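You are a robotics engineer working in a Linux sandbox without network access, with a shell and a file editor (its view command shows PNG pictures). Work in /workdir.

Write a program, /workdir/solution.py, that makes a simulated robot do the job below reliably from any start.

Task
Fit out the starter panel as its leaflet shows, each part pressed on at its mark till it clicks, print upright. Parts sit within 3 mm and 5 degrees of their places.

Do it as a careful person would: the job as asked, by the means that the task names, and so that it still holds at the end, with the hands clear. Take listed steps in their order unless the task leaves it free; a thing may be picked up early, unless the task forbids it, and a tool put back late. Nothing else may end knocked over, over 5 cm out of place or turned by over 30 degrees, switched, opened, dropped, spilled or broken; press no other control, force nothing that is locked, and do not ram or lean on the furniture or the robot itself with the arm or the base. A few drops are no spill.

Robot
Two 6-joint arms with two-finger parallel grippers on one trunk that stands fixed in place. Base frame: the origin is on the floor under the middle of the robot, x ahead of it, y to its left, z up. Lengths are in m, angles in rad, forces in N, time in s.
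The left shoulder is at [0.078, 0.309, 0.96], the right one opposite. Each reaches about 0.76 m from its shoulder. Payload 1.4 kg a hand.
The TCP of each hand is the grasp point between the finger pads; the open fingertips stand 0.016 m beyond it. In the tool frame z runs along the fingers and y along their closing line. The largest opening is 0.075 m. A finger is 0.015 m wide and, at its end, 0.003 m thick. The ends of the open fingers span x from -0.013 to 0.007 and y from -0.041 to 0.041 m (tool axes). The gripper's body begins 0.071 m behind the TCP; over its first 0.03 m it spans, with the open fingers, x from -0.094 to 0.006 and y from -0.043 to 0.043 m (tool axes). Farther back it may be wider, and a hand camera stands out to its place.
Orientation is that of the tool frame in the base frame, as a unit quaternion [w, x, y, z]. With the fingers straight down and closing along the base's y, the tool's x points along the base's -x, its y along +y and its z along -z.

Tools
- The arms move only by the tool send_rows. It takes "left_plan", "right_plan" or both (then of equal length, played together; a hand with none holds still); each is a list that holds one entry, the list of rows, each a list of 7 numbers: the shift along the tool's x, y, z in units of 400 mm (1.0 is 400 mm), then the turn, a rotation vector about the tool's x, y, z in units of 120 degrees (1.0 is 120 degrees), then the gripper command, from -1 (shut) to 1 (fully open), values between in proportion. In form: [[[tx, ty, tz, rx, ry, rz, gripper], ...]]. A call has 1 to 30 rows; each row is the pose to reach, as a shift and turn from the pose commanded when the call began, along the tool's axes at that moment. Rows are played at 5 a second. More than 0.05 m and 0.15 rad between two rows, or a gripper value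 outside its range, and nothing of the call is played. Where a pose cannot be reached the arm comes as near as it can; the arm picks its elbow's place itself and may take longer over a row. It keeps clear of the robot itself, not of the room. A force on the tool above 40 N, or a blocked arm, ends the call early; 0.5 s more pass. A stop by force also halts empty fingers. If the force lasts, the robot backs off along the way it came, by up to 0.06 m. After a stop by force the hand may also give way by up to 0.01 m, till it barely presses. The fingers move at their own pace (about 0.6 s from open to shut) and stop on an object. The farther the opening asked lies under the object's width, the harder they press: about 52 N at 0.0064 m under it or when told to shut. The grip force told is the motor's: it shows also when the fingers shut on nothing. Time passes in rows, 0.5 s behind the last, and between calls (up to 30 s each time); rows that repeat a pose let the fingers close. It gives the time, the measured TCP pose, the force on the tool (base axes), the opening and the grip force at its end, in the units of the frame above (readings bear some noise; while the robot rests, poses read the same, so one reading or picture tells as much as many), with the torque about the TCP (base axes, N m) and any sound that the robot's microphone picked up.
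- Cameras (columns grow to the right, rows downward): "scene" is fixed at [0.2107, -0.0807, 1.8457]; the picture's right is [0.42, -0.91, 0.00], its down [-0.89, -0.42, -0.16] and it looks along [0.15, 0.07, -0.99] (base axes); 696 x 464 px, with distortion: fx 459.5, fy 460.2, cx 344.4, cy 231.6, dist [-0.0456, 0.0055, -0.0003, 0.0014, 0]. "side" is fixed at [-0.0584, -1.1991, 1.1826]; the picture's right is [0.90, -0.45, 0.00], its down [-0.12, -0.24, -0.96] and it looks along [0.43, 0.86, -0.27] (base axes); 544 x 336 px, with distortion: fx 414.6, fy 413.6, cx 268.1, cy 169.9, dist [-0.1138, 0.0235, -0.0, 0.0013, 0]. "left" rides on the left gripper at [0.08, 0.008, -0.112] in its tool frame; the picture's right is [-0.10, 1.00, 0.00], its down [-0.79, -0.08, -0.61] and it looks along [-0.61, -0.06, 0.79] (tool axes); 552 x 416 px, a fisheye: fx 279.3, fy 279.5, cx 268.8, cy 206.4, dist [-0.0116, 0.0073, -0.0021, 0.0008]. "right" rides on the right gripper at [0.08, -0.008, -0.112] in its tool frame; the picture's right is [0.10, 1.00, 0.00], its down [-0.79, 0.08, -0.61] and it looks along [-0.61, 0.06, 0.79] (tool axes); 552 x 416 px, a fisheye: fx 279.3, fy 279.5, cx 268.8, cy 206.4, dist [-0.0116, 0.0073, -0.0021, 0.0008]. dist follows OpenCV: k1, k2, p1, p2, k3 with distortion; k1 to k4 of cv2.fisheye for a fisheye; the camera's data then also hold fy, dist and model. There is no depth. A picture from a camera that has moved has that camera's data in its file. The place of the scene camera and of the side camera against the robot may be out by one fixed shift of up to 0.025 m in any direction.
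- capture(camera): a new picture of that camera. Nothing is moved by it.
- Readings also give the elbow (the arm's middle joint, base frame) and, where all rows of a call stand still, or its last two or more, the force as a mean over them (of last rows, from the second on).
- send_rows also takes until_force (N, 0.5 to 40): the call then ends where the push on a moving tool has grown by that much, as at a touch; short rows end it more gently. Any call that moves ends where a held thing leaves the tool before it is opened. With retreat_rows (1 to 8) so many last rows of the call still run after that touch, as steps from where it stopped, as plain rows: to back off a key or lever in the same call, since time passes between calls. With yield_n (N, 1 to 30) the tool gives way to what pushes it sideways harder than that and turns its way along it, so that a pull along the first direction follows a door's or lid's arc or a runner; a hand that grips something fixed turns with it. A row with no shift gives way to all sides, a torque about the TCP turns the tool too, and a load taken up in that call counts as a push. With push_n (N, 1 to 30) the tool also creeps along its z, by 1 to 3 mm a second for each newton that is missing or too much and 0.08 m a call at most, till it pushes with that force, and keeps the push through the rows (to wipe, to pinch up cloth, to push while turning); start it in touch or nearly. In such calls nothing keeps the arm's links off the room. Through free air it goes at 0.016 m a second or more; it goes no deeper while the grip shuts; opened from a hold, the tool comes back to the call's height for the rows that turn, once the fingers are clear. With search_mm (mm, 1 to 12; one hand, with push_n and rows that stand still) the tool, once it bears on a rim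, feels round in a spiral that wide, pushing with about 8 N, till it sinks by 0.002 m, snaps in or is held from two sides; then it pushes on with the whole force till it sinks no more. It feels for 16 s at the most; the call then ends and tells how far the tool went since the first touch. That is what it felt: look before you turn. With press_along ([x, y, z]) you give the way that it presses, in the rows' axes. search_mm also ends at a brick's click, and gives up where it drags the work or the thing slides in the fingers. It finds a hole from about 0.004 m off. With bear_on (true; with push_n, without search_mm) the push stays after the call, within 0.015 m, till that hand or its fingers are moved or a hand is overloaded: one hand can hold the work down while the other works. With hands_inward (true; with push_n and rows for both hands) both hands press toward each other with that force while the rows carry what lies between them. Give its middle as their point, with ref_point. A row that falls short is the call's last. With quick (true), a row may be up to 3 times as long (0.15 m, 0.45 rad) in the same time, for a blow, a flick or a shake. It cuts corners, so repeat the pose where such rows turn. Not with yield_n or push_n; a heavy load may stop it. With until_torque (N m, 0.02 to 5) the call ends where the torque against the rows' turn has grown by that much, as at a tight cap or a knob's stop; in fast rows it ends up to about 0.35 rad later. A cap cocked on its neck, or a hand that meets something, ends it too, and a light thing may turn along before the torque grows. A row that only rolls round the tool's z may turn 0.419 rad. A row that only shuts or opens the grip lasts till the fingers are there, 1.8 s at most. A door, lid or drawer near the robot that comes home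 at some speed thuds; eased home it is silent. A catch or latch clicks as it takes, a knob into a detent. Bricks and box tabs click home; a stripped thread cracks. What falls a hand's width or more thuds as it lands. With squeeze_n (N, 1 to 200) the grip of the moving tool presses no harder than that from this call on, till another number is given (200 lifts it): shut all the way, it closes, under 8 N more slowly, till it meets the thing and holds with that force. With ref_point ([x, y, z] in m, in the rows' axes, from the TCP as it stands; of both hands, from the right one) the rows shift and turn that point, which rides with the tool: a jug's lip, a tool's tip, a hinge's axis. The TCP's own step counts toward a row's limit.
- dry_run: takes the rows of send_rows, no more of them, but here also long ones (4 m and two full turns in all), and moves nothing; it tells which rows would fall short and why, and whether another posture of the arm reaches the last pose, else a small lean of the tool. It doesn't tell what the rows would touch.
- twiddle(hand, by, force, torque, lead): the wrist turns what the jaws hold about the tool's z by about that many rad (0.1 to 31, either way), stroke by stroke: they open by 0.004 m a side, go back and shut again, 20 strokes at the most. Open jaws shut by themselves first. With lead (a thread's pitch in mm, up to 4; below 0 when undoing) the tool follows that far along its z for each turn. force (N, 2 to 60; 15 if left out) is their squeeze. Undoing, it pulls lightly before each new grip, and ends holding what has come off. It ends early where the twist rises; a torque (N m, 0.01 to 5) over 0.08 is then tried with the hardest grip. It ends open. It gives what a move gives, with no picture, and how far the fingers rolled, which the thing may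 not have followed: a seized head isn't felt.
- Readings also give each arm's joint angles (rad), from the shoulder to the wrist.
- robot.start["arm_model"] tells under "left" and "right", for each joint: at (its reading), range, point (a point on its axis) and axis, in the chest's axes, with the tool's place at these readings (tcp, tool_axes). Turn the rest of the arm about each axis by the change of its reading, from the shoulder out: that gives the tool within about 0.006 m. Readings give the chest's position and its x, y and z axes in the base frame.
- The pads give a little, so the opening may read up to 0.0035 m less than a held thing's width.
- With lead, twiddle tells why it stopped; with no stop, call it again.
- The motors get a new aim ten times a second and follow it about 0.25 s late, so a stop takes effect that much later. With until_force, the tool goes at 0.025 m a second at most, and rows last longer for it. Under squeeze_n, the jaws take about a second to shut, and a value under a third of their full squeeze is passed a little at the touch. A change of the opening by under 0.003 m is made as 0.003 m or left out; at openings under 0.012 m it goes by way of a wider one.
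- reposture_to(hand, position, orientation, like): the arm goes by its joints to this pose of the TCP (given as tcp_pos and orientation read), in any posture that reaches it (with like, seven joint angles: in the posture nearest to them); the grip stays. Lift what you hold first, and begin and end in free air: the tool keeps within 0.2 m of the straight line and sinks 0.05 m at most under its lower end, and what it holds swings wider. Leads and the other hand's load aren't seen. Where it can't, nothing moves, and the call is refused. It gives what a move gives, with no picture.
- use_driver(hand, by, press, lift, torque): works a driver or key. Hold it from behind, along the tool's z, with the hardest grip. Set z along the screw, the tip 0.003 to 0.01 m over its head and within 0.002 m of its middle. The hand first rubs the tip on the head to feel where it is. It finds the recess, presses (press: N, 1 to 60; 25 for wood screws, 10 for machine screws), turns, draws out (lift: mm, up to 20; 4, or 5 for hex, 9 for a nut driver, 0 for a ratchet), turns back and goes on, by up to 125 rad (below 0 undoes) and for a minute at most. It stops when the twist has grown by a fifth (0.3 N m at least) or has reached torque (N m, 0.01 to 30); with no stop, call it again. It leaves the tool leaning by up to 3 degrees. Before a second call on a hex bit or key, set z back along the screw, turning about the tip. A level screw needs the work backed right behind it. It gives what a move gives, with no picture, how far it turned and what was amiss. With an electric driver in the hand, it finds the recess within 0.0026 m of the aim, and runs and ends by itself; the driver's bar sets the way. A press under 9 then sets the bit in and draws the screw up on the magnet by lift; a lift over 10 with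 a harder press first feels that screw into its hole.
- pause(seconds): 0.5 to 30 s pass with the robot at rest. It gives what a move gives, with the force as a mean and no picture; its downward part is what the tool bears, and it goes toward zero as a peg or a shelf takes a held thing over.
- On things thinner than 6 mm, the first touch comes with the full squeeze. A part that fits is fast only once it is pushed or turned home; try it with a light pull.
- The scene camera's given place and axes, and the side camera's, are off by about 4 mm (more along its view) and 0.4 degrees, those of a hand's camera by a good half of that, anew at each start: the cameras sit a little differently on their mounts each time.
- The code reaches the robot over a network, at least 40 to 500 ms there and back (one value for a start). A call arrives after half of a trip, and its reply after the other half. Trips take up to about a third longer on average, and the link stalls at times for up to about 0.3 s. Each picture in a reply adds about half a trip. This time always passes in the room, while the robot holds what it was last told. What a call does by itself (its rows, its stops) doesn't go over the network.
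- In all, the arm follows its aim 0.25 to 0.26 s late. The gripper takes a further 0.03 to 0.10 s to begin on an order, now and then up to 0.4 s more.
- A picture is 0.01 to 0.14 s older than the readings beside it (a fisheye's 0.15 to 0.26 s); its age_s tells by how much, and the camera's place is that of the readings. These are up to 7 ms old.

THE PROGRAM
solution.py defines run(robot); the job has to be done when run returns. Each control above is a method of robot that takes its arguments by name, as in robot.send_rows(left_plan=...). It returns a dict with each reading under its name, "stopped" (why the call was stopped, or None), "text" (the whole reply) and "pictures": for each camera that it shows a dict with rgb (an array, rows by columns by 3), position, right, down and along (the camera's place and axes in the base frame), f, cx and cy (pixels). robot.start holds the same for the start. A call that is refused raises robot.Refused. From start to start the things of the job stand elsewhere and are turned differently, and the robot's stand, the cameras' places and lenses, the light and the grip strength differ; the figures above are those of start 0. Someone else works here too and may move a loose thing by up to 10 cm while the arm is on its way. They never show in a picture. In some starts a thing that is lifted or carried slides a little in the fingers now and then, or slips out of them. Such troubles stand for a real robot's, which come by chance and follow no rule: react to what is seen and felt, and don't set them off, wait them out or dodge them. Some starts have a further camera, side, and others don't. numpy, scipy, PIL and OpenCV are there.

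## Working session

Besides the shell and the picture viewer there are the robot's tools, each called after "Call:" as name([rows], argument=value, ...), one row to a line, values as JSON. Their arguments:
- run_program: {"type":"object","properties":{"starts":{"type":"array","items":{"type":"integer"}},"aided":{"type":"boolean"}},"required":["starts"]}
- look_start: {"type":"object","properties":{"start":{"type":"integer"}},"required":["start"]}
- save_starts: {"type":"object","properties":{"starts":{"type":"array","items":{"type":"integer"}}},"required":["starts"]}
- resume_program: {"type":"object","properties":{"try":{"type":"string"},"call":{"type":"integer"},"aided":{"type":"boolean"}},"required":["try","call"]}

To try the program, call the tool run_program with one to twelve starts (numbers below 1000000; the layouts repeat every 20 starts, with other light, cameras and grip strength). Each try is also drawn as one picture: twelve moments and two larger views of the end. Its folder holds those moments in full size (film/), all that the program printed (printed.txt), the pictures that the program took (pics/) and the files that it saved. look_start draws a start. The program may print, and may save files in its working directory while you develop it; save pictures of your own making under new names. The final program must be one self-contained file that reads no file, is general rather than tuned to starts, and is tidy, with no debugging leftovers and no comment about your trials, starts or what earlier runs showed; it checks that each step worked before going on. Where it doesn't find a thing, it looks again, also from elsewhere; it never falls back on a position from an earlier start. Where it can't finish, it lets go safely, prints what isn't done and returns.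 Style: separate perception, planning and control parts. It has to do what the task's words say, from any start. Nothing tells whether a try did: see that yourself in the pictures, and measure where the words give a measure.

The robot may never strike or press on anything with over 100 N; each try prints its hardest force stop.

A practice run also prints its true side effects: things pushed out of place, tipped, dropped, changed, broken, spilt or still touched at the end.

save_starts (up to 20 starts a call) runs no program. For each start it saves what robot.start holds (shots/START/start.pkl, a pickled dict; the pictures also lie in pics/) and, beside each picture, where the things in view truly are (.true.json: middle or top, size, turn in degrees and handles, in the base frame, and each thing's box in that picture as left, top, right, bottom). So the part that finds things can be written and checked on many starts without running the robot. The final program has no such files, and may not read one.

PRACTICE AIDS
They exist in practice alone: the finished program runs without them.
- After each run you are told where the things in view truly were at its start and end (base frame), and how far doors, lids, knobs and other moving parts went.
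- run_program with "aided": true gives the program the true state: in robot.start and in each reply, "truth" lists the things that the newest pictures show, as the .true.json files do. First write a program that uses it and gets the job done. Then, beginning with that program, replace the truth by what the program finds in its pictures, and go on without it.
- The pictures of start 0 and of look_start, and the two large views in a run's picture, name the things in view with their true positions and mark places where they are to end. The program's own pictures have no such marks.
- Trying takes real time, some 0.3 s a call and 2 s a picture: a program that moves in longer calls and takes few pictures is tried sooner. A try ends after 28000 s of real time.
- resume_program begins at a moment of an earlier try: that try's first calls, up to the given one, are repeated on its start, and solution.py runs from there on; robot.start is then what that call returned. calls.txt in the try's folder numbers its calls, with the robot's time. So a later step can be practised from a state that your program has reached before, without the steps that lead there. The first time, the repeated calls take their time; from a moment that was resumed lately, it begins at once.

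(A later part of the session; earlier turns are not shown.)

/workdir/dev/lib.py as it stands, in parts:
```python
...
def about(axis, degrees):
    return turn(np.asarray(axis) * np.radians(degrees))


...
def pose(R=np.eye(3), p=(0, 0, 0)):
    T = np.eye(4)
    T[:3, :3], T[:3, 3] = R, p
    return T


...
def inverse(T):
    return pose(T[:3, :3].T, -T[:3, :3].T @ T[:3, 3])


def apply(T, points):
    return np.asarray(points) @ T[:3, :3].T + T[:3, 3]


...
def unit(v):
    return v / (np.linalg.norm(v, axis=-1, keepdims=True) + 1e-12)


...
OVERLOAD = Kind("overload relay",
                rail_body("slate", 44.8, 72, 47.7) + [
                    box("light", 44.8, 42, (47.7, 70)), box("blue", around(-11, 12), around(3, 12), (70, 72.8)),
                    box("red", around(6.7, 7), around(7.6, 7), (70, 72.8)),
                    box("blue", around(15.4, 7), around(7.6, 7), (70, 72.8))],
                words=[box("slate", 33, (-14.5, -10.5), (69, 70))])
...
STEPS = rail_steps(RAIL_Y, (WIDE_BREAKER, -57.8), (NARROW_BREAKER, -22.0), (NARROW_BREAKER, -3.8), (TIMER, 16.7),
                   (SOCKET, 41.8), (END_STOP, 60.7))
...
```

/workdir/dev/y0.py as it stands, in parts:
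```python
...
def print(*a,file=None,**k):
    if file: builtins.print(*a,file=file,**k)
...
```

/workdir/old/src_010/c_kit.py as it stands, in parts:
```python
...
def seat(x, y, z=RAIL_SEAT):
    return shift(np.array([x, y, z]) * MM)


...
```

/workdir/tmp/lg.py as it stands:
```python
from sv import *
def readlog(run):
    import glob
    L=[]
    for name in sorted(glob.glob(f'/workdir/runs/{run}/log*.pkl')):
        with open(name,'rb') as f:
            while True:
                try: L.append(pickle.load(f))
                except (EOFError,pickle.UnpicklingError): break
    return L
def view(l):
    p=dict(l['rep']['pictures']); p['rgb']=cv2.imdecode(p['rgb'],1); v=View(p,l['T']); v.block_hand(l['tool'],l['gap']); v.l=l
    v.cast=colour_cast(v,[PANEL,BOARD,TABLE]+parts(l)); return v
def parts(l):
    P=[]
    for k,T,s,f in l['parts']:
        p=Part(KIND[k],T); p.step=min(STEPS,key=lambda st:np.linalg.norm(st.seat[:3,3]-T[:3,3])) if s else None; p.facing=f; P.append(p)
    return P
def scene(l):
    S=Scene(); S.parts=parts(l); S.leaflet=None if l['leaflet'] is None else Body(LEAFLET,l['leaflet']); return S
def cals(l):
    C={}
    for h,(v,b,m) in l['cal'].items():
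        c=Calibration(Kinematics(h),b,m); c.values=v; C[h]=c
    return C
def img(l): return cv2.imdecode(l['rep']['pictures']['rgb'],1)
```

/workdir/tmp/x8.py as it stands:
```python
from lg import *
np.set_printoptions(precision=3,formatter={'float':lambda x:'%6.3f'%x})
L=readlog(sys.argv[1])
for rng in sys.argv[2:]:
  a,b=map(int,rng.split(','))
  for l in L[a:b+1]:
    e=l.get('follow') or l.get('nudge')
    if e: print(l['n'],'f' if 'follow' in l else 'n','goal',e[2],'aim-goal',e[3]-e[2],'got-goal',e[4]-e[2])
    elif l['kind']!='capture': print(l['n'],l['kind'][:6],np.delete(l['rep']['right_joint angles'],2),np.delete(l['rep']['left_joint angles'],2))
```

```bash
cd /workdir/tmp; python q4.py 030_start300 590,603 | cut -c1-150; python x8.py 030_start300 589,600 | cut -c1-200; python q4.py 030_start301 674,678 | cut -c1-150; python q4.py 028_start180 712,724 | cut -c1-150
```

```text
590 n read [  4.1   2.6  17.4] true [  2.2   2.0  18.4] -90.0 3 ask 0 Fz -2  
591 n read [  4.3   1.8  16.4] true [  2.2   1.0  17.4] -90.0 2 ask 0 Fz -1  
592   seen [  3.6   1.7  16.5] true [  2.2   1.0  17.4] -90.0 2 
593 f read [  2.6   1.9  10.8] true [  1.2   2.0  12.4] -90.0 2 ask 0 Fz 1  
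594 n read [  3.4   2.6  10.8] true [  1.2   2.0  12.4] -90.0 2 ask 0 Fz 1  
595 n read [  3.5   2.6   9.8] true [  1.2   1.0  11.4] -90.0 3 ask 0 Fz 2  
596 n read [  3.4   2.7  10.6] true [  1.2   2.0  11.4] -90.0 3 ask 0 Fz -2  
597   seen [  2.9   1.8  10.4] true [  1.2   2.0  11.4] -90.0 3 
598 n read [  3.4   2.3  10.4] true [  1.2   2.0  11.4] -90.0 3 ask 0 Fz -2  
599 n read [  3.3   2.3  10.4] true [  1.2   2.0  11.4] -90.0 3 ask 0 Fz -2  
600 n read [  3.2   2.3  10.5] true [  1.2   2.0  11.4] -90.0 3 ask 0 Fz -2  
601   seen [  2.9   1.9  10.3] true [  1.2   2.0  11.4] -90.0 3 
602 n read [  3.6   2.4  10.3] true [  1.2   2.0  11.4] -90.0 3 ask 0 Fz -2  
603 n read [  3.6   2.4  10.3] true [  1.2   2.0  11.4] -90.0 3 ask 0 Fz -2  

589 f goal [ 0.398  0.607  1.835  0.501  1.166  2.001] aim-goal [ 0.004  0.005  0.007 -0.027 -0.012  0.013] got-goal [-0.005 -0.004  0.001 -0.006 -0.012  0.001]
590 n goal [ 0.403  0.603  1.837  0.502  1.176  2.006] aim-goal [ 0.004 -0.015 -0.008 -0.004 -0.011  0.013] got-goal [-0.007 -0.002 -0.000 -0.004 -0.011 -0.003]
591 n goal [ 0.407  0.601  1.836  0.503  1.184  2.011] aim-goal [ 0.006 -0.015 -0.008 -0.001 -0.011  0.013] got-goal [-0.006 -0.000  0.000 -0.004 -0.010 -0.002]
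593 f goal [ 0.408  0.627  1.828  0.487  1.168  2.011] aim-goal [ 0.004  0.005 -0.023 -0.027 -0.039  0.010] got-goal [-0.005 -0.007  0.003  0.004  0.002 -0.001]
594 n goal [ 0.401  0.630  1.831  0.481  1.155  2.006] aim-goal [-0.003  0.005 -0.008 -0.027 -0.040 -0.013] got-goal [-0.000 -0.009  0.001  0.008  0.015 -0.001]
595 n goal [ 0.401  0.630  1.831  0.481  1.154  2.005] aim-goal [-0.003  0.008 -0.008 -0.030 -0.043 -0.000] got-goal [-0.002 -0.005 -0.000  0.007  0.012 -0.001]
596 n goal [ 0.407  0.624  1.831  0.483  1.167  2.011] aim-goal [ 0.004 -0.016 -0.008 -0.033 -0.025  0.013] got-goal [-0.007 -0.003  0.001  0.005  0.003 -0.006]
598 n goal [ 0.408  0.621  1.832  0.481  1.169  2.014] aim-goal [ 0.004 -0.016 -0.008 -0.028 -0.025  0.013] got-goal [-0.008 -0.000 -0.000  0.007  0.000 -0.007]
599 n goal [ 0.408  0.621  1.832  0.481  1.169  2.014] aim-goal [ 0.006 -0.016 -0.008 -0.031 -0.025  0.015] got-goal [-0.008  0.000 -0.000  0.007 -0.000 -0.007]
600 n goal [ 0.408  0.621  1.832  0.481  1.169  2.014] aim-goal [ 0.009 -0.016 -0.008 -0.033 -0.025  0.018] got-goal [-0.007  0.000 -0.000  0.007 -0.000 -0.005]
674 f read [  4.9  -4.6  47.2] true [-25.1  -0.0  -0.3] 90.0 0 ask 0 Fz 2  
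675   seen [  5.1  -5.1  49.8] true [  4.9  -5.0  49.7] 88.0 1 
676 f read [  2.4  -3.3  33.3] true [  0.9  -3.0  34.7] 90.0 1 ask 0 Fz 12  
677   read [  2.8  -3.7  35.1] true [  0.9  -3.0  34.7] 90.0 1 ask 0 Fz 4  
678   read [  2.4  -4.0  35.2] true [  0.9  -3.0  34.7] 90.0 1 ask 0 Fz 2  

712 n read [  2.9   3.4   9.9] true [  0.2   2.0  11.4] -90.0 2 ask 0 Fz -2  
713 n read [  2.9   3.4   9.9] true [  0.2   2.0  11.4] -90.0 2 ask 0 Fz -2  
714 n read [  2.9   3.4   9.9] true [  0.2   2.0  11.4] -91.0 2 ask 0 Fz -2  
715   seen [  2.3   2.9  10.0] true [  0.2   2.0  11.4] -91.0 2 
716 n read [  3.9   0.7   5.6] true [  1.2  -0.0   7.4] -91.0 2 ask 0 Fz 1  
717 n read [  2.5   1.2   2.8] true [  0.2  -0.0   4.4] -91.0 2 ask -12 Fz 13  
718 n read [  2.1  -0.8   0.2] true [  0.2  -0.0   1.4] -91.0 2 ask -18 Fz 15  
719 n read [  1.8  -3.2  -2.0] true [  0.2  -0.0   0.4] -91.0 2 ask -25 Fz 22 snap 
720 n read [  3.0   0.3  -1.2] true [  0.2  -0.0   0.4] -91.0 2 ask 0 Fz 0  
721   read [  3.7   1.2  -0.7] true [  0.2  -0.0   0.4] -91.0 2 ask 0 Fz 0  
722 f read [  3.2   2.3  46.5] true [  0.2  -0.0   0.4] -91.0 2 ask 0 Fz -3  
723   seen [-26.8   2.9  10.0] true [145.1  -7.0 -23.3] 14.0 90 
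724   read [162.6 -32.7  38.7] true [145.1  -7.0 -23.3] 14.0 90 ask 0 Fz 3  
```

```bash
cd /workdir/tmp; cat > z5.py <<'E'
from q4 import *
import glob,collections
E=collections.defaultdict(list)
for f in sorted(glob.glob('../runs/02[78]*/out.txt')+glob.glob('../runs/030*/out.txt')):
    run=f.split('/')[2]; L=readlog(run)
    c=[t for t in L[0]['rep']['truth'] if t['name']=='narrow breaker']; c=max((t['centre'] for t in c),key=lambda c:c[0])
    W=pose(about(Z,-90),(round((c[0]-.008)/.05)*.05+.008-.0648,round((c[1]-.025)/.05)*.05+.025-.325,.7368)); seen=set()
    for l in L[::1]:
        if 'step' in l: step=STEPS[l['step']]; key=l['n']
        if 'held_T' in l and 'T' in l and np.abs(l['held_T'][:3,3]-step.seat[:3,3]).max()<.013 and key not in seen:
            T=l['held_T']; m=apply(T,step.kind.shape.middle); tr=[t for t in l['rep'].get('truth',[]) if NAMES.get(t['name']) is step.kind]
            if not tr: continue
            t=min(tr,key=lambda t:np.linalg.norm(apply(inverse(W),t['centre'])-m)); seen.add(key)
            e=(m-apply(inverse(W),t['centre']))*1000; s=unit(m-l['T'][:3,3])
            E[step.kind.name].append(np.r_[e,t['tilt'],np.degrees(np.arccos(T[2,2]))])
            if step.kind is OVERLOAD: print(run,l['n'],e,t['tilt'],'%.1f'%np.degrees(np.arccos(T[2,2])),s*10,l['tool'][:3,1])
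for k,v in E.items(): v=np.array(v); print('%-16s'%k,len(v),np.median(v,0),np.percentile(np.abs(v-np.median(v,0)),90,axis=0))
E
python z5.py
```

```text
027_start140 801 [ -0.9  -0.0   0.0] 2 0.3 [  1.2   0.5  -9.9] [  0.0   1.0   0.0]
027_start145 503 [ -0.1  -0.0  -0.1] 1 0.8 [ -5.5  -0.8  -8.3] [  0.0  -1.0   0.0]
027_start150 660 [ -0.4   0.0  -0.8] 0 0.4 [ -6.3  -0.3  -7.8] [ -0.0  -1.0  -0.0]
027_start153 661 [ -0.1   0.8   2.3] 1 0.5 [ -6.3  -0.7  -7.7] [ -0.0  -1.0   0.0]
027_start155 609 [ -0.7   0.7  -0.2] 0 0.4 [ -7.1  -0.4  -7.1] [  0.0  -1.0  -0.0]
027_start156 526 [  0.3  -0.0   0.4] 0 0.3 [  5.0  -0.5  -8.6] [ -0.0   1.0   0.0]
027_start158 707 [ -1.0   0.5  -0.0] 0 0.2 [ -6.1  -0.5  -7.9] [  0.0  -1.0   0.0]
027_start160 630 [  0.0  -0.2  -0.2] 0 0.2 [  1.9   0.5  -9.8] [ -0.0   1.0   0.0]
027_start163 502 [ -0.6   0.5  -0.4] 0 0.4 [ -7.0  -0.5  -7.1] [  0.0  -1.0   0.0]
027_start166 647 [ -1.3   0.5  -0.7] 0 0.3 [ -6.4  -0.4  -7.7] [ -0.0  -1.0  -0.0]
027_start175 588 [ -0.5   0.8  -0.6] 0 0.3 [ -7.2  -0.6  -6.9] [  0.0  -1.0   0.0]
027_start176 518 [ -0.8   0.4  -0.6] 1 0.6 [ -6.4  -0.4  -7.6] [ -0.0  -1.0   0.0]
028_start162 457 [ -0.9  -0.1  -0.0] 0 0.6 [ -6.4  -0.3  -7.7] [ -0.0  -1.0  -0.0]
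028_start164 387 [ -0.8   0.1  -0.8] 1 0.1 [ -6.3  -0.5  -7.8] [  0.0  -1.0   0.0]
028_start167 479 [  1.2  -0.3  -1.0] 0 0.6 [  5.1  -0.7  -8.6] [  0.0   1.0  -0.0]
028_start169 581 [ -0.6   0.1  -0.8] 1 0.5 [ -6.3  -0.5  -7.7] [ -0.0  -1.0   0.0]
028_start171 416 [ -0.3   0.0  -0.1] 0 0.1 [ -6.3  -0.4  -7.7] [ -0.0  -1.0   0.0]
028_start174 375 [ -0.4   0.7  -0.5] 0 0.2 [ -6.4  -0.4  -7.7] [ -0.0  -1.0   0.0]
028_start177 606 [ -1.2   0.1  -0.3] 0 0.1 [ -7.6  -0.5  -6.4] [ -0.0  -1.0   0.0]
028_start179 583 [ -0.6  -0.0  -0.4] 1 0.5 [ -6.3  -0.4  -7.8] [ -0.0  -1.0  -0.0]
028_start180 706 [  1.9  -0.1  -1.3] 2 0.1 [  1.5   0.4  -9.9] [  0.0   1.0  -0.0]
028_start186 517 [ -0.4   0.5  -0.4] 1 0.4 [ -6.1  -0.6  -7.9] [ -0.0  -1.0  -0.0]
028_start195 626 [ -1.1  -0.2  -0.6] 0 0.2 [ -6.2  -0.4  -7.8] [ -0.0  -1.0  -0.0]
028_start196 561 [ -1.0   0.1  -0.5] 1 0.4 [ -6.4  -0.5  -7.6] [  0.0  -1.0   0.0]
030_start300 597 [  1.6  -0.1  -1.0] 3 0.2 [  1.3   0.2  -9.9] [  0.0   1.0  -0.0]
030_start300 645 [ -1.0   0.0  -0.7] 0 0.1 [ -6.4  -0.2  -7.7] [ -0.0  -1.0   0.0]
030_start301 439 [ -1.0  -0.3  -0.5] 0 0.1 [ -6.3  -0.5  -7.7] [ -0.0  -1.0  -0.0]
030_start303 414 [ -1.0  -0.1   0.0] 1 1.0 [ -7.1  -0.5  -7.0] [ -0.0  -1.0   0.0]
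030_start305 457 [  0.7   0.5  -0.7] 0 0.3 [  4.0  -0.4  -9.2] [ -0.0   1.0  -0.0]
030_start306 552 [ -0.8   0.4  -0.3] 1 0.8 [ -6.5  -0.3  -7.6] [ -0.0  -1.0   0.0]
030_start308 545 [  0.7  -0.1  -0.3] 1 0.6 [  4.8  -0.5  -8.8] [ -0.0   1.0  -0.0]
030_start310 699 [ -0.3  -0.3  -0.7] 0 0.3 [ -6.2  -0.4  -7.8] [  0.0  -1.0  -0.0]
030_start312 438 [ -0.5  -0.4  -0.9] 1 0.6 [ -4.4  -0.5  -9.0] [  0.0  -1.0   0.0]
030_start313 557 [ -0.1  -0.1  -0.6] 0 0.1 [ -6.3  -0.4  -7.8] [ -0.0  -1.0   0.0]
030_start315 561 [ -0.8  -0.3  -0.9] 0 0.3 [ -7.1  -0.4  -7.0] [  0.0  -1.0  -0.0]
030_start317 512 [ -0.5  -0.3  -0.1] 0 0.4 [ -6.2  -0.5  -7.8] [  0.0  -1.0   0.0]
030_start318 646 [ -0.1   0.1  -0.2] 1 0.6 [ -6.2  -0.4  -7.8] [  0.0  -1.0  -0.0]
wide breaker     36 [ -0.2   0.2  -0.2   1.0   0.4] [  0.6   0.7   0.6   1.0   0.4]
narrow breaker   73 [  0.2   0.2  -0.2   0.0   0.4] [  0.8   0.6   0.8   1.0   0.5]
timer            35 [  0.4   0.4   0.1   1.0   0.3] [  0.8   0.7   1.0   1.0   0.5]
relay socket     35 [  0.6   0.4  -0.8   1.0   0.4] [  1.4   0.5   1.1   1.0   0.4]
end stop         75 [  0.6   0.2  -0.4   1.0   0.4] [  1.4   0.6   1.6   1.0   0.4]
contactor        36 [ -0.2   0.4  -0.3   0.0   0.4] [  0.6   0.6   0.6   1.0   0.4]
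overload relay   37 [ -0.5   0.0  -0.5   0.0   0.3] [  1.2   0.6   0.5   1.0   0.3]
grey terminal    108 [  0.8   0.1  -0.4   1.0   0.3] [  1.0   0.6   0.9   1.0   0.3]
blue terminal    37 [  1.0   0.3  -0.2   1.0   0.3] [  0.6   0.6   0.7   1.0   0.3]
green terminal   36 [  0.9   0.1  -0.4   1.0   0.3] [  0.9   0.6   0.8   1.0   0.3]
contact block    39 [ -0.3   0.0  -0.4   1.0   0.3] [  1.1   0.9   0.7   1.0   0.3]
orange relay     46 [  0.7   0.0  -0.7   1.0   0.5] [  1.8   0.9   3.7   1.0   0.4]
```

```bash
cd /workdir && grep -n "def press_home" -A70 src/l_skills.py
```

```text
306:    def press_home(self, seat, bias):
307-        """Press harder and harder, leaning a little towards the middle of the seat, till the part clicks or strays."""
308-        lean = np.clip(-1500 * self.miss(seat)[:2], -2, 2) + (bias, 0)
309-        for force in np.linspace(12, HARDEST_PRESS, 4):
310-            note("   F%.0f" % force, self.miss(seat) * 1000)
311-            if self.clicks or np.abs(self.miss(seat)[:2]).max() > 6 * MM:
312-                break
313-            self.arm.press(self.foot, np.r_[lean, -force])
314-        note(*["   click at", self.arm.torques @ np.linalg.pinv(self.arm.jacobian(self.foot)[:3])] * (self.clicks > 0))
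315-        self.arm.relax()
316-
317-    def stays_down(self, height):
318-        """Pull at the held part by aiming the soft arm that much higher; tells whether the part holds against that."""
319-        arm, start = self.arm, self.arm.tool
320-        self.lift(arm.joints(shift(height * Z) @ start), 0.2)
321-        note("   pull %.0f rose %.1f" % (height * 1000, (arm.tool[2, 3] - start[2, 3]) * 1000))
322-        if arm.tool[2, 3] - start[2, 3] > 4 * MM + height / 5:
323-            return False
324-        arm.relax()
325-        return True
326-
327-    def grip_higher(self):
328-        """Take a part that has caught on its seat a little higher up, in case the fingertips stand on something."""
329-        arm = self.arm
330-        arm.grip(arm.gap + 6 * MM)
331-        with contextlib.suppress(Setback):
332-            arm.steer(shift(5 * MM * Z) @ self.load.T @ self.hold.grasp, 1.5 * MM)
333-        arm.grip(0)
334-        note("   HIGHER", to_twist(inverse(self.hold.grasp) @ inverse(self.load.T) @ arm.tool) * 1000, arm.gap)
335-        slide = to_twist(inverse(self.load.T @ self.hold.grasp) @ arm.tool) * (1, 0, 1, 0, 1, 0)
336-        self.hold = self.hold._replace(grasp=self.hold.grasp @ from_twist(slide))
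337-
338-    def proves_fast(self, seat, bias=0.0):
339-        """Whether the held part has clicked on, or does so from a higher grip.  One that has only caught on its seat
340-        would drag the panel along, so it is pulled straight off."""
341-        if self.clicks > 0:
342-            return True
343-        if self.stays_down(15 * MM):
344-            if self.clicks <= 0:
345-                self.grip_higher()
346-                self.press_home(seat, bias)
347-            if self.clicks > 0 or self.stays_down(HOVER):
348-                return True
349-        self.ear.count -= max(self.clicks, 0)
350-        return False
351-
352-    def press_on(self, step, seat):
353-        """Press the held part on till it clicks; where it doesn't, lift it off and try again a little to the side."""
354-        arm, part = self.arm, self.load
355-        over, bias = shift(10 * MM * X + HOVER * Z) @ seat, 0.0
356-        self.travel(arm.calibration.joints(over @ self.hold.grasp))
357-        for offset, stirred in ATTEMPTS:
358-            self.ear.count -= max(self.clicks, 0)
359-            if self.clicks:
360-                raise Setback("a fitted part has come off")
361-            self.watch_load()
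362-            if not self.planner().can_press(seat):
363-                raise Setback(f"the {part.kind.name} has slid in the fingers")
364-            goal, leeway = plan_seat(self.scene, step, seat)
365-            aside = shift(np.array(offset) * MM)
366-            note("   goal", to_twist(inverse(seat) @ goal) * 1000, "leeway %.1f" % (leeway * 1000), goal=(goal, step.rim))
367-            self.bring(shift(4 * MM * X + (step.rim + 8 * MM) * Z) @ goal, 3 * MM)
368-            self.enter(aside @ goal, step.rim, leeway)
369-            if stirred:
370-                arm.stir(self.foot, -self.miss(aside @ goal)[:2])
371-            self.press_home(aside @ seat, bias)
372-            if self.clicks <= 0:
373-                self.look()
374-                note("   stuck", self.miss(goal) * 1000, "bias %.1f" % bias)
375-                if self.miss(goal)[2] < step.rim - 2.5 * MM:
376-                    bias = np.clip(bias - 1500 * self.miss(goal)[0], -4, 2)
```

```bash
cd /workdir && wc -l src/*.py && cat dev/final.py && ls
```

```text
    68 src/a_geometry.py
   132 src/b_shapes.py
   141 src/c_kit.py
   145 src/d_robot.py
   220 src/e_vision.py
   166 src/f_calibration.py
   298 src/g_finding.py
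   126 src/g_scene.py
   208 src/h_planning.py
   268 src/i_regrasp.py
   218 src/k_arm.py
   503 src/l_skills.py
  2493 total
import ast,glob,re,py_compile
s=''.join(open(f).read() for f in sorted(glob.glob('/workdir/src/[a-z]_*.py')))
L=s.split('\n'); drop=set()
for n in ast.walk(ast.parse(s)):
    if isinstance(n,ast.Expr) and isinstance(n.value,ast.Call) and getattr(n.value.func,'id','')=='note': drop|=set(range(n.lineno-1,n.end_lineno))
drop|={i for i,l in enumerate(L) if l.strip()=='view.match = fit.match'}
s='\n'.join(l for i,l in enumerate(L) if i not in drop)
assert 'note(' not in s
open('/workdir/solution.py','w').write(s); t=ast.parse(s)
names=[n.id for n in ast.walk(t) if isinstance(n,ast.Name) and isinstance(n.ctx,ast.Load)]+[n.attr for n in ast.walk(t) if isinstance(n,ast.Attribute) and isinstance(n.ctx,ast.Load)]
defs={n.name for n in ast.walk(t) if isinstance(n,(ast.FunctionDef,ast.ClassDef))}|{n.id for n in ast.walk(t) if isinstance(n,ast.Name) and isinstance(n.ctx,ast.Store)}|{n.attr for n in ast.walk(t) if isinstance(n,ast.Attribute) and isinstance(n.ctx,ast.Store)}
print('unused',sorted(defs-set(names)))
import builtins
args={a.arg for n in ast.walk(t) if isinstance(n,ast.arguments) for a in n.args+n.kwonlyargs+[x for x in (n.vararg,n.kwarg) if x]}|{n.name for n in ast.walk(t) if isinstance(n,ast.ExceptHandler)}|{(a.asname or a.name) for n in ast.walk(t) if isinstance(n,(ast.Import,ast.ImportFrom)) for a in n.names}
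print('undefined',{n.id for n in ast.walk(t) if isinstance(n,ast.Name)}-defs-args-set(dir(builtins)))
for f in ast.walk(t):
    if isinstance(f,ast.FunctionDef):
        st={n.id for n in ast.walk(f) if isinstance(n,ast.Name) and isinstance(n.ctx,ast.Store)}|{a.arg for a in f.args.args}; ld={n.id for n in ast.walk(f) if isinstance(n,ast.Name) and isinstance(n.ctx,ast.Load)}
        if st-ld-{'_','self'}: print(' local unused',f.name,st-ld-{'_'})
print(len(s.split('\n')),'lines; longest',max(map(len,s.split('\n'))),'; >120:',sum(len(l)>120 for l in s.split('\n')))
__pycache__
dev
old
pics
runs
shots
solution.py
src
start0
tmp
```

```bash
cd /workdir && cat src/l_skills.py
```

```text
# =============================================================================
# Control: looking, picking, setting down and pressing on
# =============================================================================

EMPTY_GAP = 3 * MM

# The attempts to press a part on: how far off its seat it is aimed (mm), and whether it is stirred on the rim.
ATTEMPTS = [((0, 0, 0), False), ((-1, 0, 0), True), ((1, -0.7, 0), False), ((-2, 0.7, 0), False), ((2, 0, 0), True)]


class Workcell:
    """Both arms and the scene.  One arm works at a time, while the other is parked."""

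    def __init__(self, robot):
        self.robot, self.scene, self.ear = robot, Scene(), Ear()
        self.arms = {hand: Arm(robot, hand, self.ear) for hand in HANDS}
        self.arm = self.arms["left"]
        self.load = self.hold = None
        self.suspects, self.astray = [], False
        self.stand = inverse(pose(about(Z, -90), (0.45, 0, 0.74)))
        self.random = np.random.default_rng(0)

    @property
    def foot(self):
        """The held part's origin in the tool frame."""
        return inverse(self.hold.grasp)[:3, 3]

    @property
    def clicks(self):
        """Above zero once the held part has clicked, below zero if a fitted part has come off."""
        return self.ear.count - len(self.scene.fitted)

    @property
    def calibrations(self):
        return {hand: arm.calibration for hand, arm in self.arms.items()}

    def planner(self):
        """A planner for the part in the hand."""
        return Planner(self.calibrations, self.scene.obstacles(self.load), self.load, self.hold)

    # ---- getting about

    def space(self, arm, wary=False):
        """What an arm has to keep clear of; `wary` adds all places where an unseen part may be."""
        return Space(arm.calibration, self.scene.obstacles(self.load) + [UNSURVEYED] * wary)

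    def use(self, hand):
        if self.arm is not self.arms[hand]:
            self.park()
            self.arm = self.arms[hand]
            self.arm.adrift = True
        return self.arm

    def park(self):
        if np.abs(self.arm.q - PARKED).max() > 0.1:
            self.travel(PARKED)

    def travel(self, q, wary=False):
        arm = self.arm
        load = Body(self.load.shape, inverse(self.hold.grasp)) if self.load else None
        way = self.space(arm, wary).route(arm.q, q, max(arm.gap, arm.opening), load)
        if way is None:
            raise Setback(f"the {arm.hand} arm has no free way")
        arm.correction = pose()
        arm.follow(way, 0.7 if load else 1.0)

    def back_off(self):
        """Raise the hand a little, as far as the arm's reach and the robot's own body let it."""
        arm = self.arm
        q = np.array([arm.joints(shift(share * HOVER * way_out(arm.tool)) @ arm.tool) for share in (1, 0.7, 0.4)])
        free = (joint_slack(q) > 0) & (self.space(arm).spheres(q, arm.gap)[2] > -5 * MM)
        if free.any():
            self.lift(q[free.argmax()], 0.35)

    def lift(self, q, pace):
        """Raise the hand to these readings.  If it holds a part, a pop on the way is that part's own."""
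        count = min(self.ear.count, len(self.scene.fitted))
        self.arm.follow([q], pace)
        if self.load:
            self.ear.count = max(self.ear.count, count)

    # ---- looking

    def look(self):
        """A picture from the working hand, placed in the world."""
        arm, calibration = self.arm, self.arm.calibration
        arm.correction = pose()
        view = View(self.robot.capture(camera=arm.hand)["pictures"][arm.hand], arm.tool @ calibration.mount)
        view.block_hand(arm.tool, arm.gap)
        self.place_load()
        note(before=view.T)
        fit, holds = self.scene.register(view, 2 * calibration.doubt(arm.q))
        if holds:
            calibration.learn(arm.q, arm.drift, view.T, fit.information)
        arm.correction = view.T @ inverse(calibration.mount) @ inverse(arm.tool)
        self.place_load()
        note(look=(self, view))
        if self.scene.parts and fit.weight.sum() > 60 and fit.match < 0.33:
            self.astray = True
            raise Setback("the panel isn't where it was")
        return view

    def place_load(self):
        if self.load:
            self.load.T = self.arm.tool @ inverse(self.hold.grasp)

    def allow_shift(self, distance):
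        for calibration in self.calibrations.values():
            calibration.loosen(distance)

    def look_at(self, point, distance, merit):
        """Look at a point from the viewpoint that a function of the readings and lines of sight rates best."""
        for extra in (0, 0.04, 0.08):
            q, sights = self.space(self.arm, True).viewpoints(np.array(point), distance + extra)
            if len(q):
                self.arm.opening = FULL_GAP
                self.travel(q[merit(q, sights).argmax()], True)
                return [self.look()]
        return []

    def find_panel(self, *searches):
        """With the arms parked, place the robot roughly in the world, by the fixed camera."""
        picture = self.robot.capture(camera="scene")["pictures"]["scene"]
        for search in searches:
            self.stand = inverse(search_panel(View(picture, self.stand @ camera_pose(picture)), *search)) @ self.stand

    def find_panel_again(self):
        """Find out how the panel has slid on its board."""
        before = self.stand
        self.back_off()
        self.park()
        self.find_panel((0.14, 0.12, [0], range(-30, 31, 3), 6 * MM), (0.14, 0.02, [0], np.arange(-3, 3.1, 0.3), 2 * MM))
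        self.scene.leave_behind(self.stand @ inverse(before))
        for calibration in self.calibrations.values():
            note("  RELOCATE", to_twist(self.stand @ inverse(before)) * 1000, calibration.slide * 1000)
            calibration.relocate(self.stand @ inverse(before))
        self.astray = False

    def calibrate(self, hand):
        """Look at the panel in postures as unlike each other as may be."""
        arm, postures, views = self.use(hand), [], []

        def merit(q, sights):
            novelty = [np.linalg.norm((q - other) * (1, 1, 1, 1, 1, 0.6), axis=1) for other in postures]
            return -4 * sights[:, 2] + (np.min(novelty, 0) if postures else -0.3 * np.abs(q[:, 5]))

        for x, y, distance in ((0, 0, 0.36), (0.03, 0, 0.33)) + ((0.05, -0.03, 0.3),) * 3 + ((0.1, 0, 0.3),):
            views += self.look_at((arm.kinematics.sign * x, y, 0), distance, merit)
            postures.append(arm.q)
        return views

    def scan(self, hand, spots, distance=0.29):
        """Look down on each of these spots; after the first survey, never twice from the same place."""
        arm = self.use(hand)

        def merit(q, sights):
            return -6 * sights[:, 2] - 0.3 * np.abs(q - arm.q).max(1) - 0.5 * np.abs(arm.calibration.tool(q)[:, 0, 0])

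        spots = spots + self.random.uniform(-0.025, 0.025, np.shape(spots)) * bool(self.scene.parts)
        return [view for x, y in spots for view in self.look_at((x, y, 0), distance, merit)]

    def scan_side(self, hand):
        spots = [(0.18, 0.16), (0.19, 0.02), (0.19, -0.13), (0.29, -0.07), (0.29, 0.08), (0.38, 0.14), (0.39, 0), (0.38, -0.14)]
        return self.scan(hand, np.array(spots) * (self.arms[hand].kinematics.sign, 1))

    def start_up(self):
        """Find the panel, learn the arms' errors, and find the parts and the leaflet."""
        mounts = {hand: inverse(arm.told) @ camera_pose(self.robot.start["pictures"][hand]) for hand, arm in self.arms.items()}
        for hand in HANDS:
            self.use(hand).follow([PARKED])
        self.find_panel((0.42, 0.25, np.arange(-0.1, 0.11, 0.05), range(-30, 31, 5), 12 * MM),
                        (0.42, 0.03, np.arange(-0.04, 0.041, 0.01), range(-3, 4), 6 * MM))
        for hand, arm in self.arms.items():
            arm.calibration = Calibration(arm.kinematics, self.stand, mounts[hand])
        views = []
        for hand, calibration in self.calibrations.items():
            own = self.calibrate(hand) + self.scan_side(hand)
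            calibration.fingertips = find_fingertips(own, calibration.mount)
            calibration.solve()
            calibration.home = calibration.base
            views += own
        self.scene.leaflet = find_leaflet(views)
        self.scene.revise(views, WHOLE_TABLE)

    def search(self, point, least=0.47):
        """Look anew at the surroundings of a point, and at the whole table if a part stays missing."""
        note("  SEARCH", point * 1000, [k.name for k in self.scene.missing])
        ring = np.array([(0, 0), (0.06, 0.06), (0.06, -0.06), (-0.06, -0.06), (-0.06, 0.06)])
        hand = self.arm.hand if abs(point[0]) < 0.08 else HANDS[int(point[0] > 0)]
        views = self.scan(hand, point[:2] + ring, 0.27)
        self.scene.revise(views, point[:2] + np.outer(SIDES, (0.18, 0.18)))
        if self.scene.missing:
            views += self.scan(hand, 1.3 * ring + (0, -0.03)) + self.scan_side(hand) + self.scan_side(HANDS[hand == HANDS[0]])
            self.scene.revise(views, WHOLE_TABLE, least)

    def watch_load(self):
        """Look how the part lies in the hand, and where that is."""
        view = self.look()
        if self.arm.gap < EMPTY_GAP or not self.scene.track_load(view, self.arm.tool, self.load):
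            raise Setback(f"the {self.load.kind.name} doesn't show in the hand as it was taken")
        self.hold = self.hold._replace(grasp=inverse(self.load.T) @ self.arm.tool)
        note(held_T=self.load.T)

    def miss(self, T):
        """By what twist, about its own origin and in the world's axes, the held part misses a pose."""
        self.place_load()
        return to_twist(shift(-T[:3, 3]) @ self.load.T @ pose(T[:3, :3].T))

    # ---- handling

    def check_pick(self, part, hold):
        """Look whether a part, and those round it, are still where a hold can take it."""
        view, scene = self.look(), self.scene
        if not scene.confirm([view], part) and scene.shown(view, part) > 0.3:
            raise Setback(f"the {part.kind.name} isn't where it was")
        if not Planner(self.calibrations, scene.obstacles(part), part).allows(hold):
            raise Setback(f"the {part.kind.name} can't be taken that way after all")
        strays = [other for other in scene.strays(view, part.middle) if other not in self.suspects]
        if strays:
            self.suspects += strays
            raise Setback(f"the {strays[0].kind.name} near the {part.kind.name} isn't where it was")

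    def grasp(self, part, hold):
        """From above, bring the fingers round a part, clear of its shoulders till the last, and shut them."""
        arm = self.arm
        arm.steer(approach(part, hold, 14 * MM, SHOULDER_ROOM), 3 * MM, 8 * MM)
        self.check_pick(part, hold)
        arm.steer(part.T @ hold.reach, 1.8 * MM)
        slide = to_twist(inverse(part.T @ hold.reach @ shift(PAD)) @ arm.tool @ shift(PAD)) * (1, 0, 1, 0, 1, 0)
        arm.grip(0)
        note("   gap %.1f of %.1f" % (arm.gap * 1000, hold.width * 1000))
        if abs(arm.gap - hold.width) > 4 * MM:
            raise Setback(f"the fingers didn't shut on the {part.kind.name} as they should")
        self.load, self.hold = part, hold._replace(grasp=hold.grasp @ shift(PAD) @ from_twist(slide) @ shift(-PAD))
        arm.burden = part.kind.weight
        part.visited.append(part.T)
        part.balked.clear()

    def pick(self, part, hold):
        arm = self.use(hold.hand)
        arm.opening = hold.opening
        self.travel(arm.calibration.joints(approach(part, hold, HOVER, SHOULDER_ROOM)))
        self.check_pick(part, hold)
        try:
            self.grasp(part, hold)
        except Setback:
            arm.grip(hold.opening)
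            raise
        finally:
            self.back_off()
        self.watch_load()
        if np.abs(self.miss(part.visited[-1])[:3]).max() < 8 * MM:
            raise Setback(f"the {part.kind.name} doesn't come up")

    def bring(self, T, tolerance, weights=PLAIN_WEIGHTS, rounds=1):
        """Steer the held part to a nearby pose, and look by how much it misses that."""
        for _ in range(rounds):
            self.arm.steer(T @ self.hold.grasp, 0.8 * tolerance, 8 * MM, self.foot, weights)
            self.look()
            note("   at", self.miss(T) * 1000, "%.1f" % (np.linalg.norm(weights @ self.miss(T)) * 1000), held_T=self.load.T)
            miss = np.linalg.norm(weights @ self.miss(T))
            if miss < tolerance:
                break
        return miss

    def let_go(self):
        self.arm.burden = 0.0
        self.arm.grip(self.arm.gap + JAW_ROOM)
        self.load = self.hold = None
        self.back_off()

    def set_down(self, T):
        """Put the held part on the board.  If it touches down early on a third spot, it hangs lower than it seems to."""
        arm, part, grasp = self.arm, self.load, self.hold.grasp
        self.travel(arm.calibration.joints(shift(HOVER * Z) @ T @ grasp))
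        with contextlib.suppress(Setback):
            self.watch_load()
        if np.linalg.norm(to_twist(inverse(grasp) @ self.hold.grasp)[3:]) > 0.2:
            raise Setback(f"the {part.kind.name} has swung round in the fingers")
        try:
            self.bring(shift(7 * MM * Z) @ T, 3 * MM, rounds=2)
        except Setback:
            if self.miss(T)[2] > 18 * MM and len(part.balked) < 2:
                part.balked.append(apply(T, part.shape.middle))
                raise
        arm.lower(self.foot, min(part.corners[:, 2].min() - BOARD_Z, 18 * MM))
        arm.press(self.foot, -3 * Z)
        self.place_load()
        self.let_go()
        if not self.scene.confirm([self.look()], part):
            raise Setback(f"the {part.kind.name} didn't stay as it was set down")

    def enter(self, goal, rim, leeway):
        """Line the held part up just over the rim of its seat, and lower it."""
        jacobian, size = self.arm.jacobian(self.foot), self.load.shape.size
        slant = 2.5 * MM * jacobian[:3, 1] / jacobian[2, 1]
        slant[0] = max(slant[0], 0.2 * MM - leeway)
        weights = sliding_weights(jacobian, 0.25, (0.02, 0.04, np.clip(2.2 * size[0], 0.025, 0.1)))
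        if self.bring(shift(rim * Z + slant) @ goal, 0.75 * MM, weights, rounds=3) > 3.5 * MM:
            raise Setback(f"the {self.load.kind.name} can't be lined up with its seat")
        self.arm.lower(self.foot, self.miss(goal)[2] - rim + 3.5 * MM)
        note("   low", self.miss(goal) * 1000)

    def press_home(self, seat, bias):
        """Press harder and harder, leaning a little towards the middle of the seat, till the part clicks or strays."""
        lean = np.clip(-1500 * self.miss(seat)[:2], -2, 2) + (bias, 0)
        for force in np.linspace(12, HARDEST_PRESS, 4):
            note("   F%.0f" % force, self.miss(seat) * 1000)
            if self.clicks or np.abs(self.miss(seat)[:2]).max() > 6 * MM:
                break
            self.arm.press(self.foot, np.r_[lean, -force])
        note(*["   click at", self.arm.torques @ np.linalg.pinv(self.arm.jacobian(self.foot)[:3])] * (self.clicks > 0))
        self.arm.relax()

    def stays_down(self, height):
        """Pull at the held part by aiming the soft arm that much higher; tells whether the part holds against that."""
        arm, start = self.arm, self.arm.tool
        self.lift(arm.joints(shift(height * Z) @ start), 0.2)
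        note("   pull %.0f rose %.1f" % (height * 1000, (arm.tool[2, 3] - start[2, 3]) * 1000))
        if arm.tool[2, 3] - start[2, 3] > 4 * MM + height / 5:
            return False
        arm.relax()
        return True

    def grip_higher(self):
        """Take a part that has caught on its seat a little higher up, in case the fingertips stand on something."""
        arm = self.arm
        arm.grip(arm.gap + 6 * MM)
        with contextlib.suppress(Setback):
            arm.steer(shift(5 * MM * Z) @ self.load.T @ self.hold.grasp, 1.5 * MM)
        arm.grip(0)
        note("   HIGHER", to_twist(inverse(self.hold.grasp) @ inverse(self.load.T) @ arm.tool) * 1000, arm.gap)
        slide = to_twist(inverse(self.load.T @ self.hold.grasp) @ arm.tool) * (1, 0, 1, 0, 1, 0)
        self.hold = self.hold._replace(grasp=self.hold.grasp @ from_twist(slide))

    def proves_fast(self, seat, bias=0.0):
        """Whether the held part has clicked on, or does so from a higher grip.  One that has only caught on its seat
        would drag the panel along, so it is pulled straight off."""
        if self.clicks > 0:
            return True
        if self.stays_down(15 * MM):
            if self.clicks <= 0:
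                self.grip_higher()
                self.press_home(seat, bias)
            if self.clicks > 0 or self.stays_down(HOVER):
                return True
        self.ear.count -= max(self.clicks, 0)
        return False

    def press_on(self, step, seat):
        """Press the held part on till it clicks; where it doesn't, lift it off and try again a little to the side."""
        arm, part = self.arm, self.load
        over, bias = shift(10 * MM * X + HOVER * Z) @ seat, 0.0
        self.travel(arm.calibration.joints(over @ self.hold.grasp))
        for offset, stirred in ATTEMPTS:
            self.ear.count -= max(self.clicks, 0)
            if self.clicks:
                raise Setback("a fitted part has come off")
            self.watch_load()
            if not self.planner().can_press(seat):
                raise Setback(f"the {part.kind.name} has slid in the fingers")
            goal, leeway = plan_seat(self.scene, step, seat)
            aside = shift(np.array(offset) * MM)
            note("   goal", to_twist(inverse(seat) @ goal) * 1000, "leeway %.1f" % (leeway * 1000), goal=(goal, step.rim))
            self.bring(shift(4 * MM * X + (step.rim + 8 * MM) * Z) @ goal, 3 * MM)
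            self.enter(aside @ goal, step.rim, leeway)
            if stirred:
                arm.stir(self.foot, -self.miss(aside @ goal)[:2])
            self.press_home(aside @ seat, bias)
            if self.clicks <= 0:
                self.look()
                note("   stuck", self.miss(goal) * 1000, "bias %.1f" % bias)
                if self.miss(goal)[2] < step.rim - 2.5 * MM:
                    bias = np.clip(bias - 1500 * self.miss(goal)[0], -4, 2)
            if self.proves_fast(seat, bias):
                self.leave_on(step)
                note("   SEATED", part.kind.name, to_twist(shift(-seat[:3, 3]) @ part.T @ pose(seat[:3, :3].T)) * 1000)
                return
            self.lift(arm.joints(over @ self.hold.grasp), 0.35)
        raise Setback(f"the {part.kind.name} didn't click")

    def leave_on(self, step):
        """Let go of the held part, which is fast on its seat."""
        part = self.load
        if self.clicks <= 0 and not part.step:
            print(f"The {step.kind.name} holds against a hard pull, though no click was heard.")
            note("  SILENT")
        part.T, part.step = step.seat, step
        self.ear.count = len(self.scene.fitted)
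        self.let_go()
        self.check_seated(part)

    def check_seated(self, part):
        """Look whether a part that has clicked has stayed on, from above if the hand hides it."""
        if not self.scene.confirm([self.look()], part):
            views = self.scan(self.arm.hand, part.middle[:2] + np.outer(SIDES, (0.04, 0.02)))
            if any(self.scene.plain_in(view, part) for view in views) and not self.scene.confirm(views, part):
                part.step = None
                raise Setback(f"the {part.kind.name} came off again")

    def carry_out(self, planned, step):
        """Pick a part up and take it where it goes best as it really lies in the hand."""
        part = planned.part
        self.allow_shift(0.7 * MM)
        part.tried.append(part.T @ planned.hold.reach)
        self.pick(part, planned.hold)
        move = self.planner().onward(step)
        note("   then", move.pressing, "%.1f" % move.cost, move.destination[:3, 3] * 1000, "z", (move.destination @ self.hold.grasp)[:3, 2])
        if planned.pressing:
            part.tried.append(planned.destination @ planned.hold.grasp)
        if np.isinf(move.cost):
            raise Setback(f"the {part.kind.name} lies badly in the hand")
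        if move.pressing:
            self.press_on(step, move.destination)
        else:
            self.set_down(move.destination)

    def recover(self, step):
        """Put things straight between two moves: let go of a part that has clicked, count the fitted part next to
        the work as loose if one has popped, set any other part down, or look for it if the hand has lost it."""
        if self.load and (self.load.step or np.abs(self.miss(step.seat)[:3]).max() < 10 * MM and self.proves_fast(step.seat)):
            self.leave_on(step)
        while self.clicks < 0 and self.scene.fitted:
            note("  BLAME")
            min(self.scene.fitted, key=lambda part: part.distance(apply(step.seat, step.kind.shape.middle))).step = None
        if self.astray or self.arm.calibration.slide > 13 * MM:
            self.find_panel_again()
        if not self.load:
            return
        self.arm.grip(0)
        if self.arm.gap < EMPTY_GAP:
            self.scene.parts.remove(self.load)
            self.load, self.hold, self.arm.burden = None, None, 0.0
            self.back_off()
            self.search(self.arm.tool[:3, 3])
        else:
            self.back_off()
            with contextlib.suppress(Setback):
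                self.watch_load()
            self.set_down(self.planner().aside(step.seat).destination)


# =============================================================================
# The job
# =============================================================================

def do_step(cell, step, most_moves=30, most_dead_ends=3):
    """Work at one step of the leaflet till it is done or an earlier one has come undone; tells whether it came to that."""
    scene, before = cell.scene, cell.scene.fitted
    spared, doubtful, dead_ends = [], None, 0
    for _ in range(most_moves):
        move = None
        try:
            cell.recover(step)
            if scene.fitted != before or dead_ends > most_dead_ends:
                break
            if doubtful is not None:
                cell.search(doubtful, 0.5 - 0.03 * dead_ends)
                doubtful = None
            move = plan_step(cell.calibrations, scene, step, spared)
            if move:
                note(move=(step, move))
                spared.append(move.part)
                cell.carry_out(move, step)
            else:
                note("  DEAD END")
                doubtful = next((part.middle for part in scene.loose if part.kind is step.kind), np.zeros(3))
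                spared, dead_ends = [], dead_ends + 1
        except Setback as setback:
            print(f"Fitting the {step.kind.name}: {setback}.")
            note("  SETBACK", setback, setback=1)
            cell.allow_shift(3 * MM)
            if move and not cell.load:
                doubtful = move.part.middle
    return scene.fitted != before


def finish(cell, step):
    """Put down whatever is still in a hand, and take the hands clear."""
    for _ in range(3):
        try:
            cell.recover(step)
            return cell.park()
        except Setback as setback:
            print(f"Clearing the hands: {setback}.")


def run(robot):
    cell, step = Workcell(robot), STEPS[0]
    try:
        cell.start_up()
    except Setback as setback:
        print(f"Looking over the table: {setback}.")
    else:
        for _ in range(2 * len(STEPS)):
            step = cell.scene.open_steps[0]
            if not do_step(cell, step) or not cell.scene.open_steps:
                break
        finish(cell, step)
    left = ", ".join(step.kind.name for step in cell.scene.open_steps)
    print(f"Not fitted: {left}." if left else "The panel is fitted out.")
```

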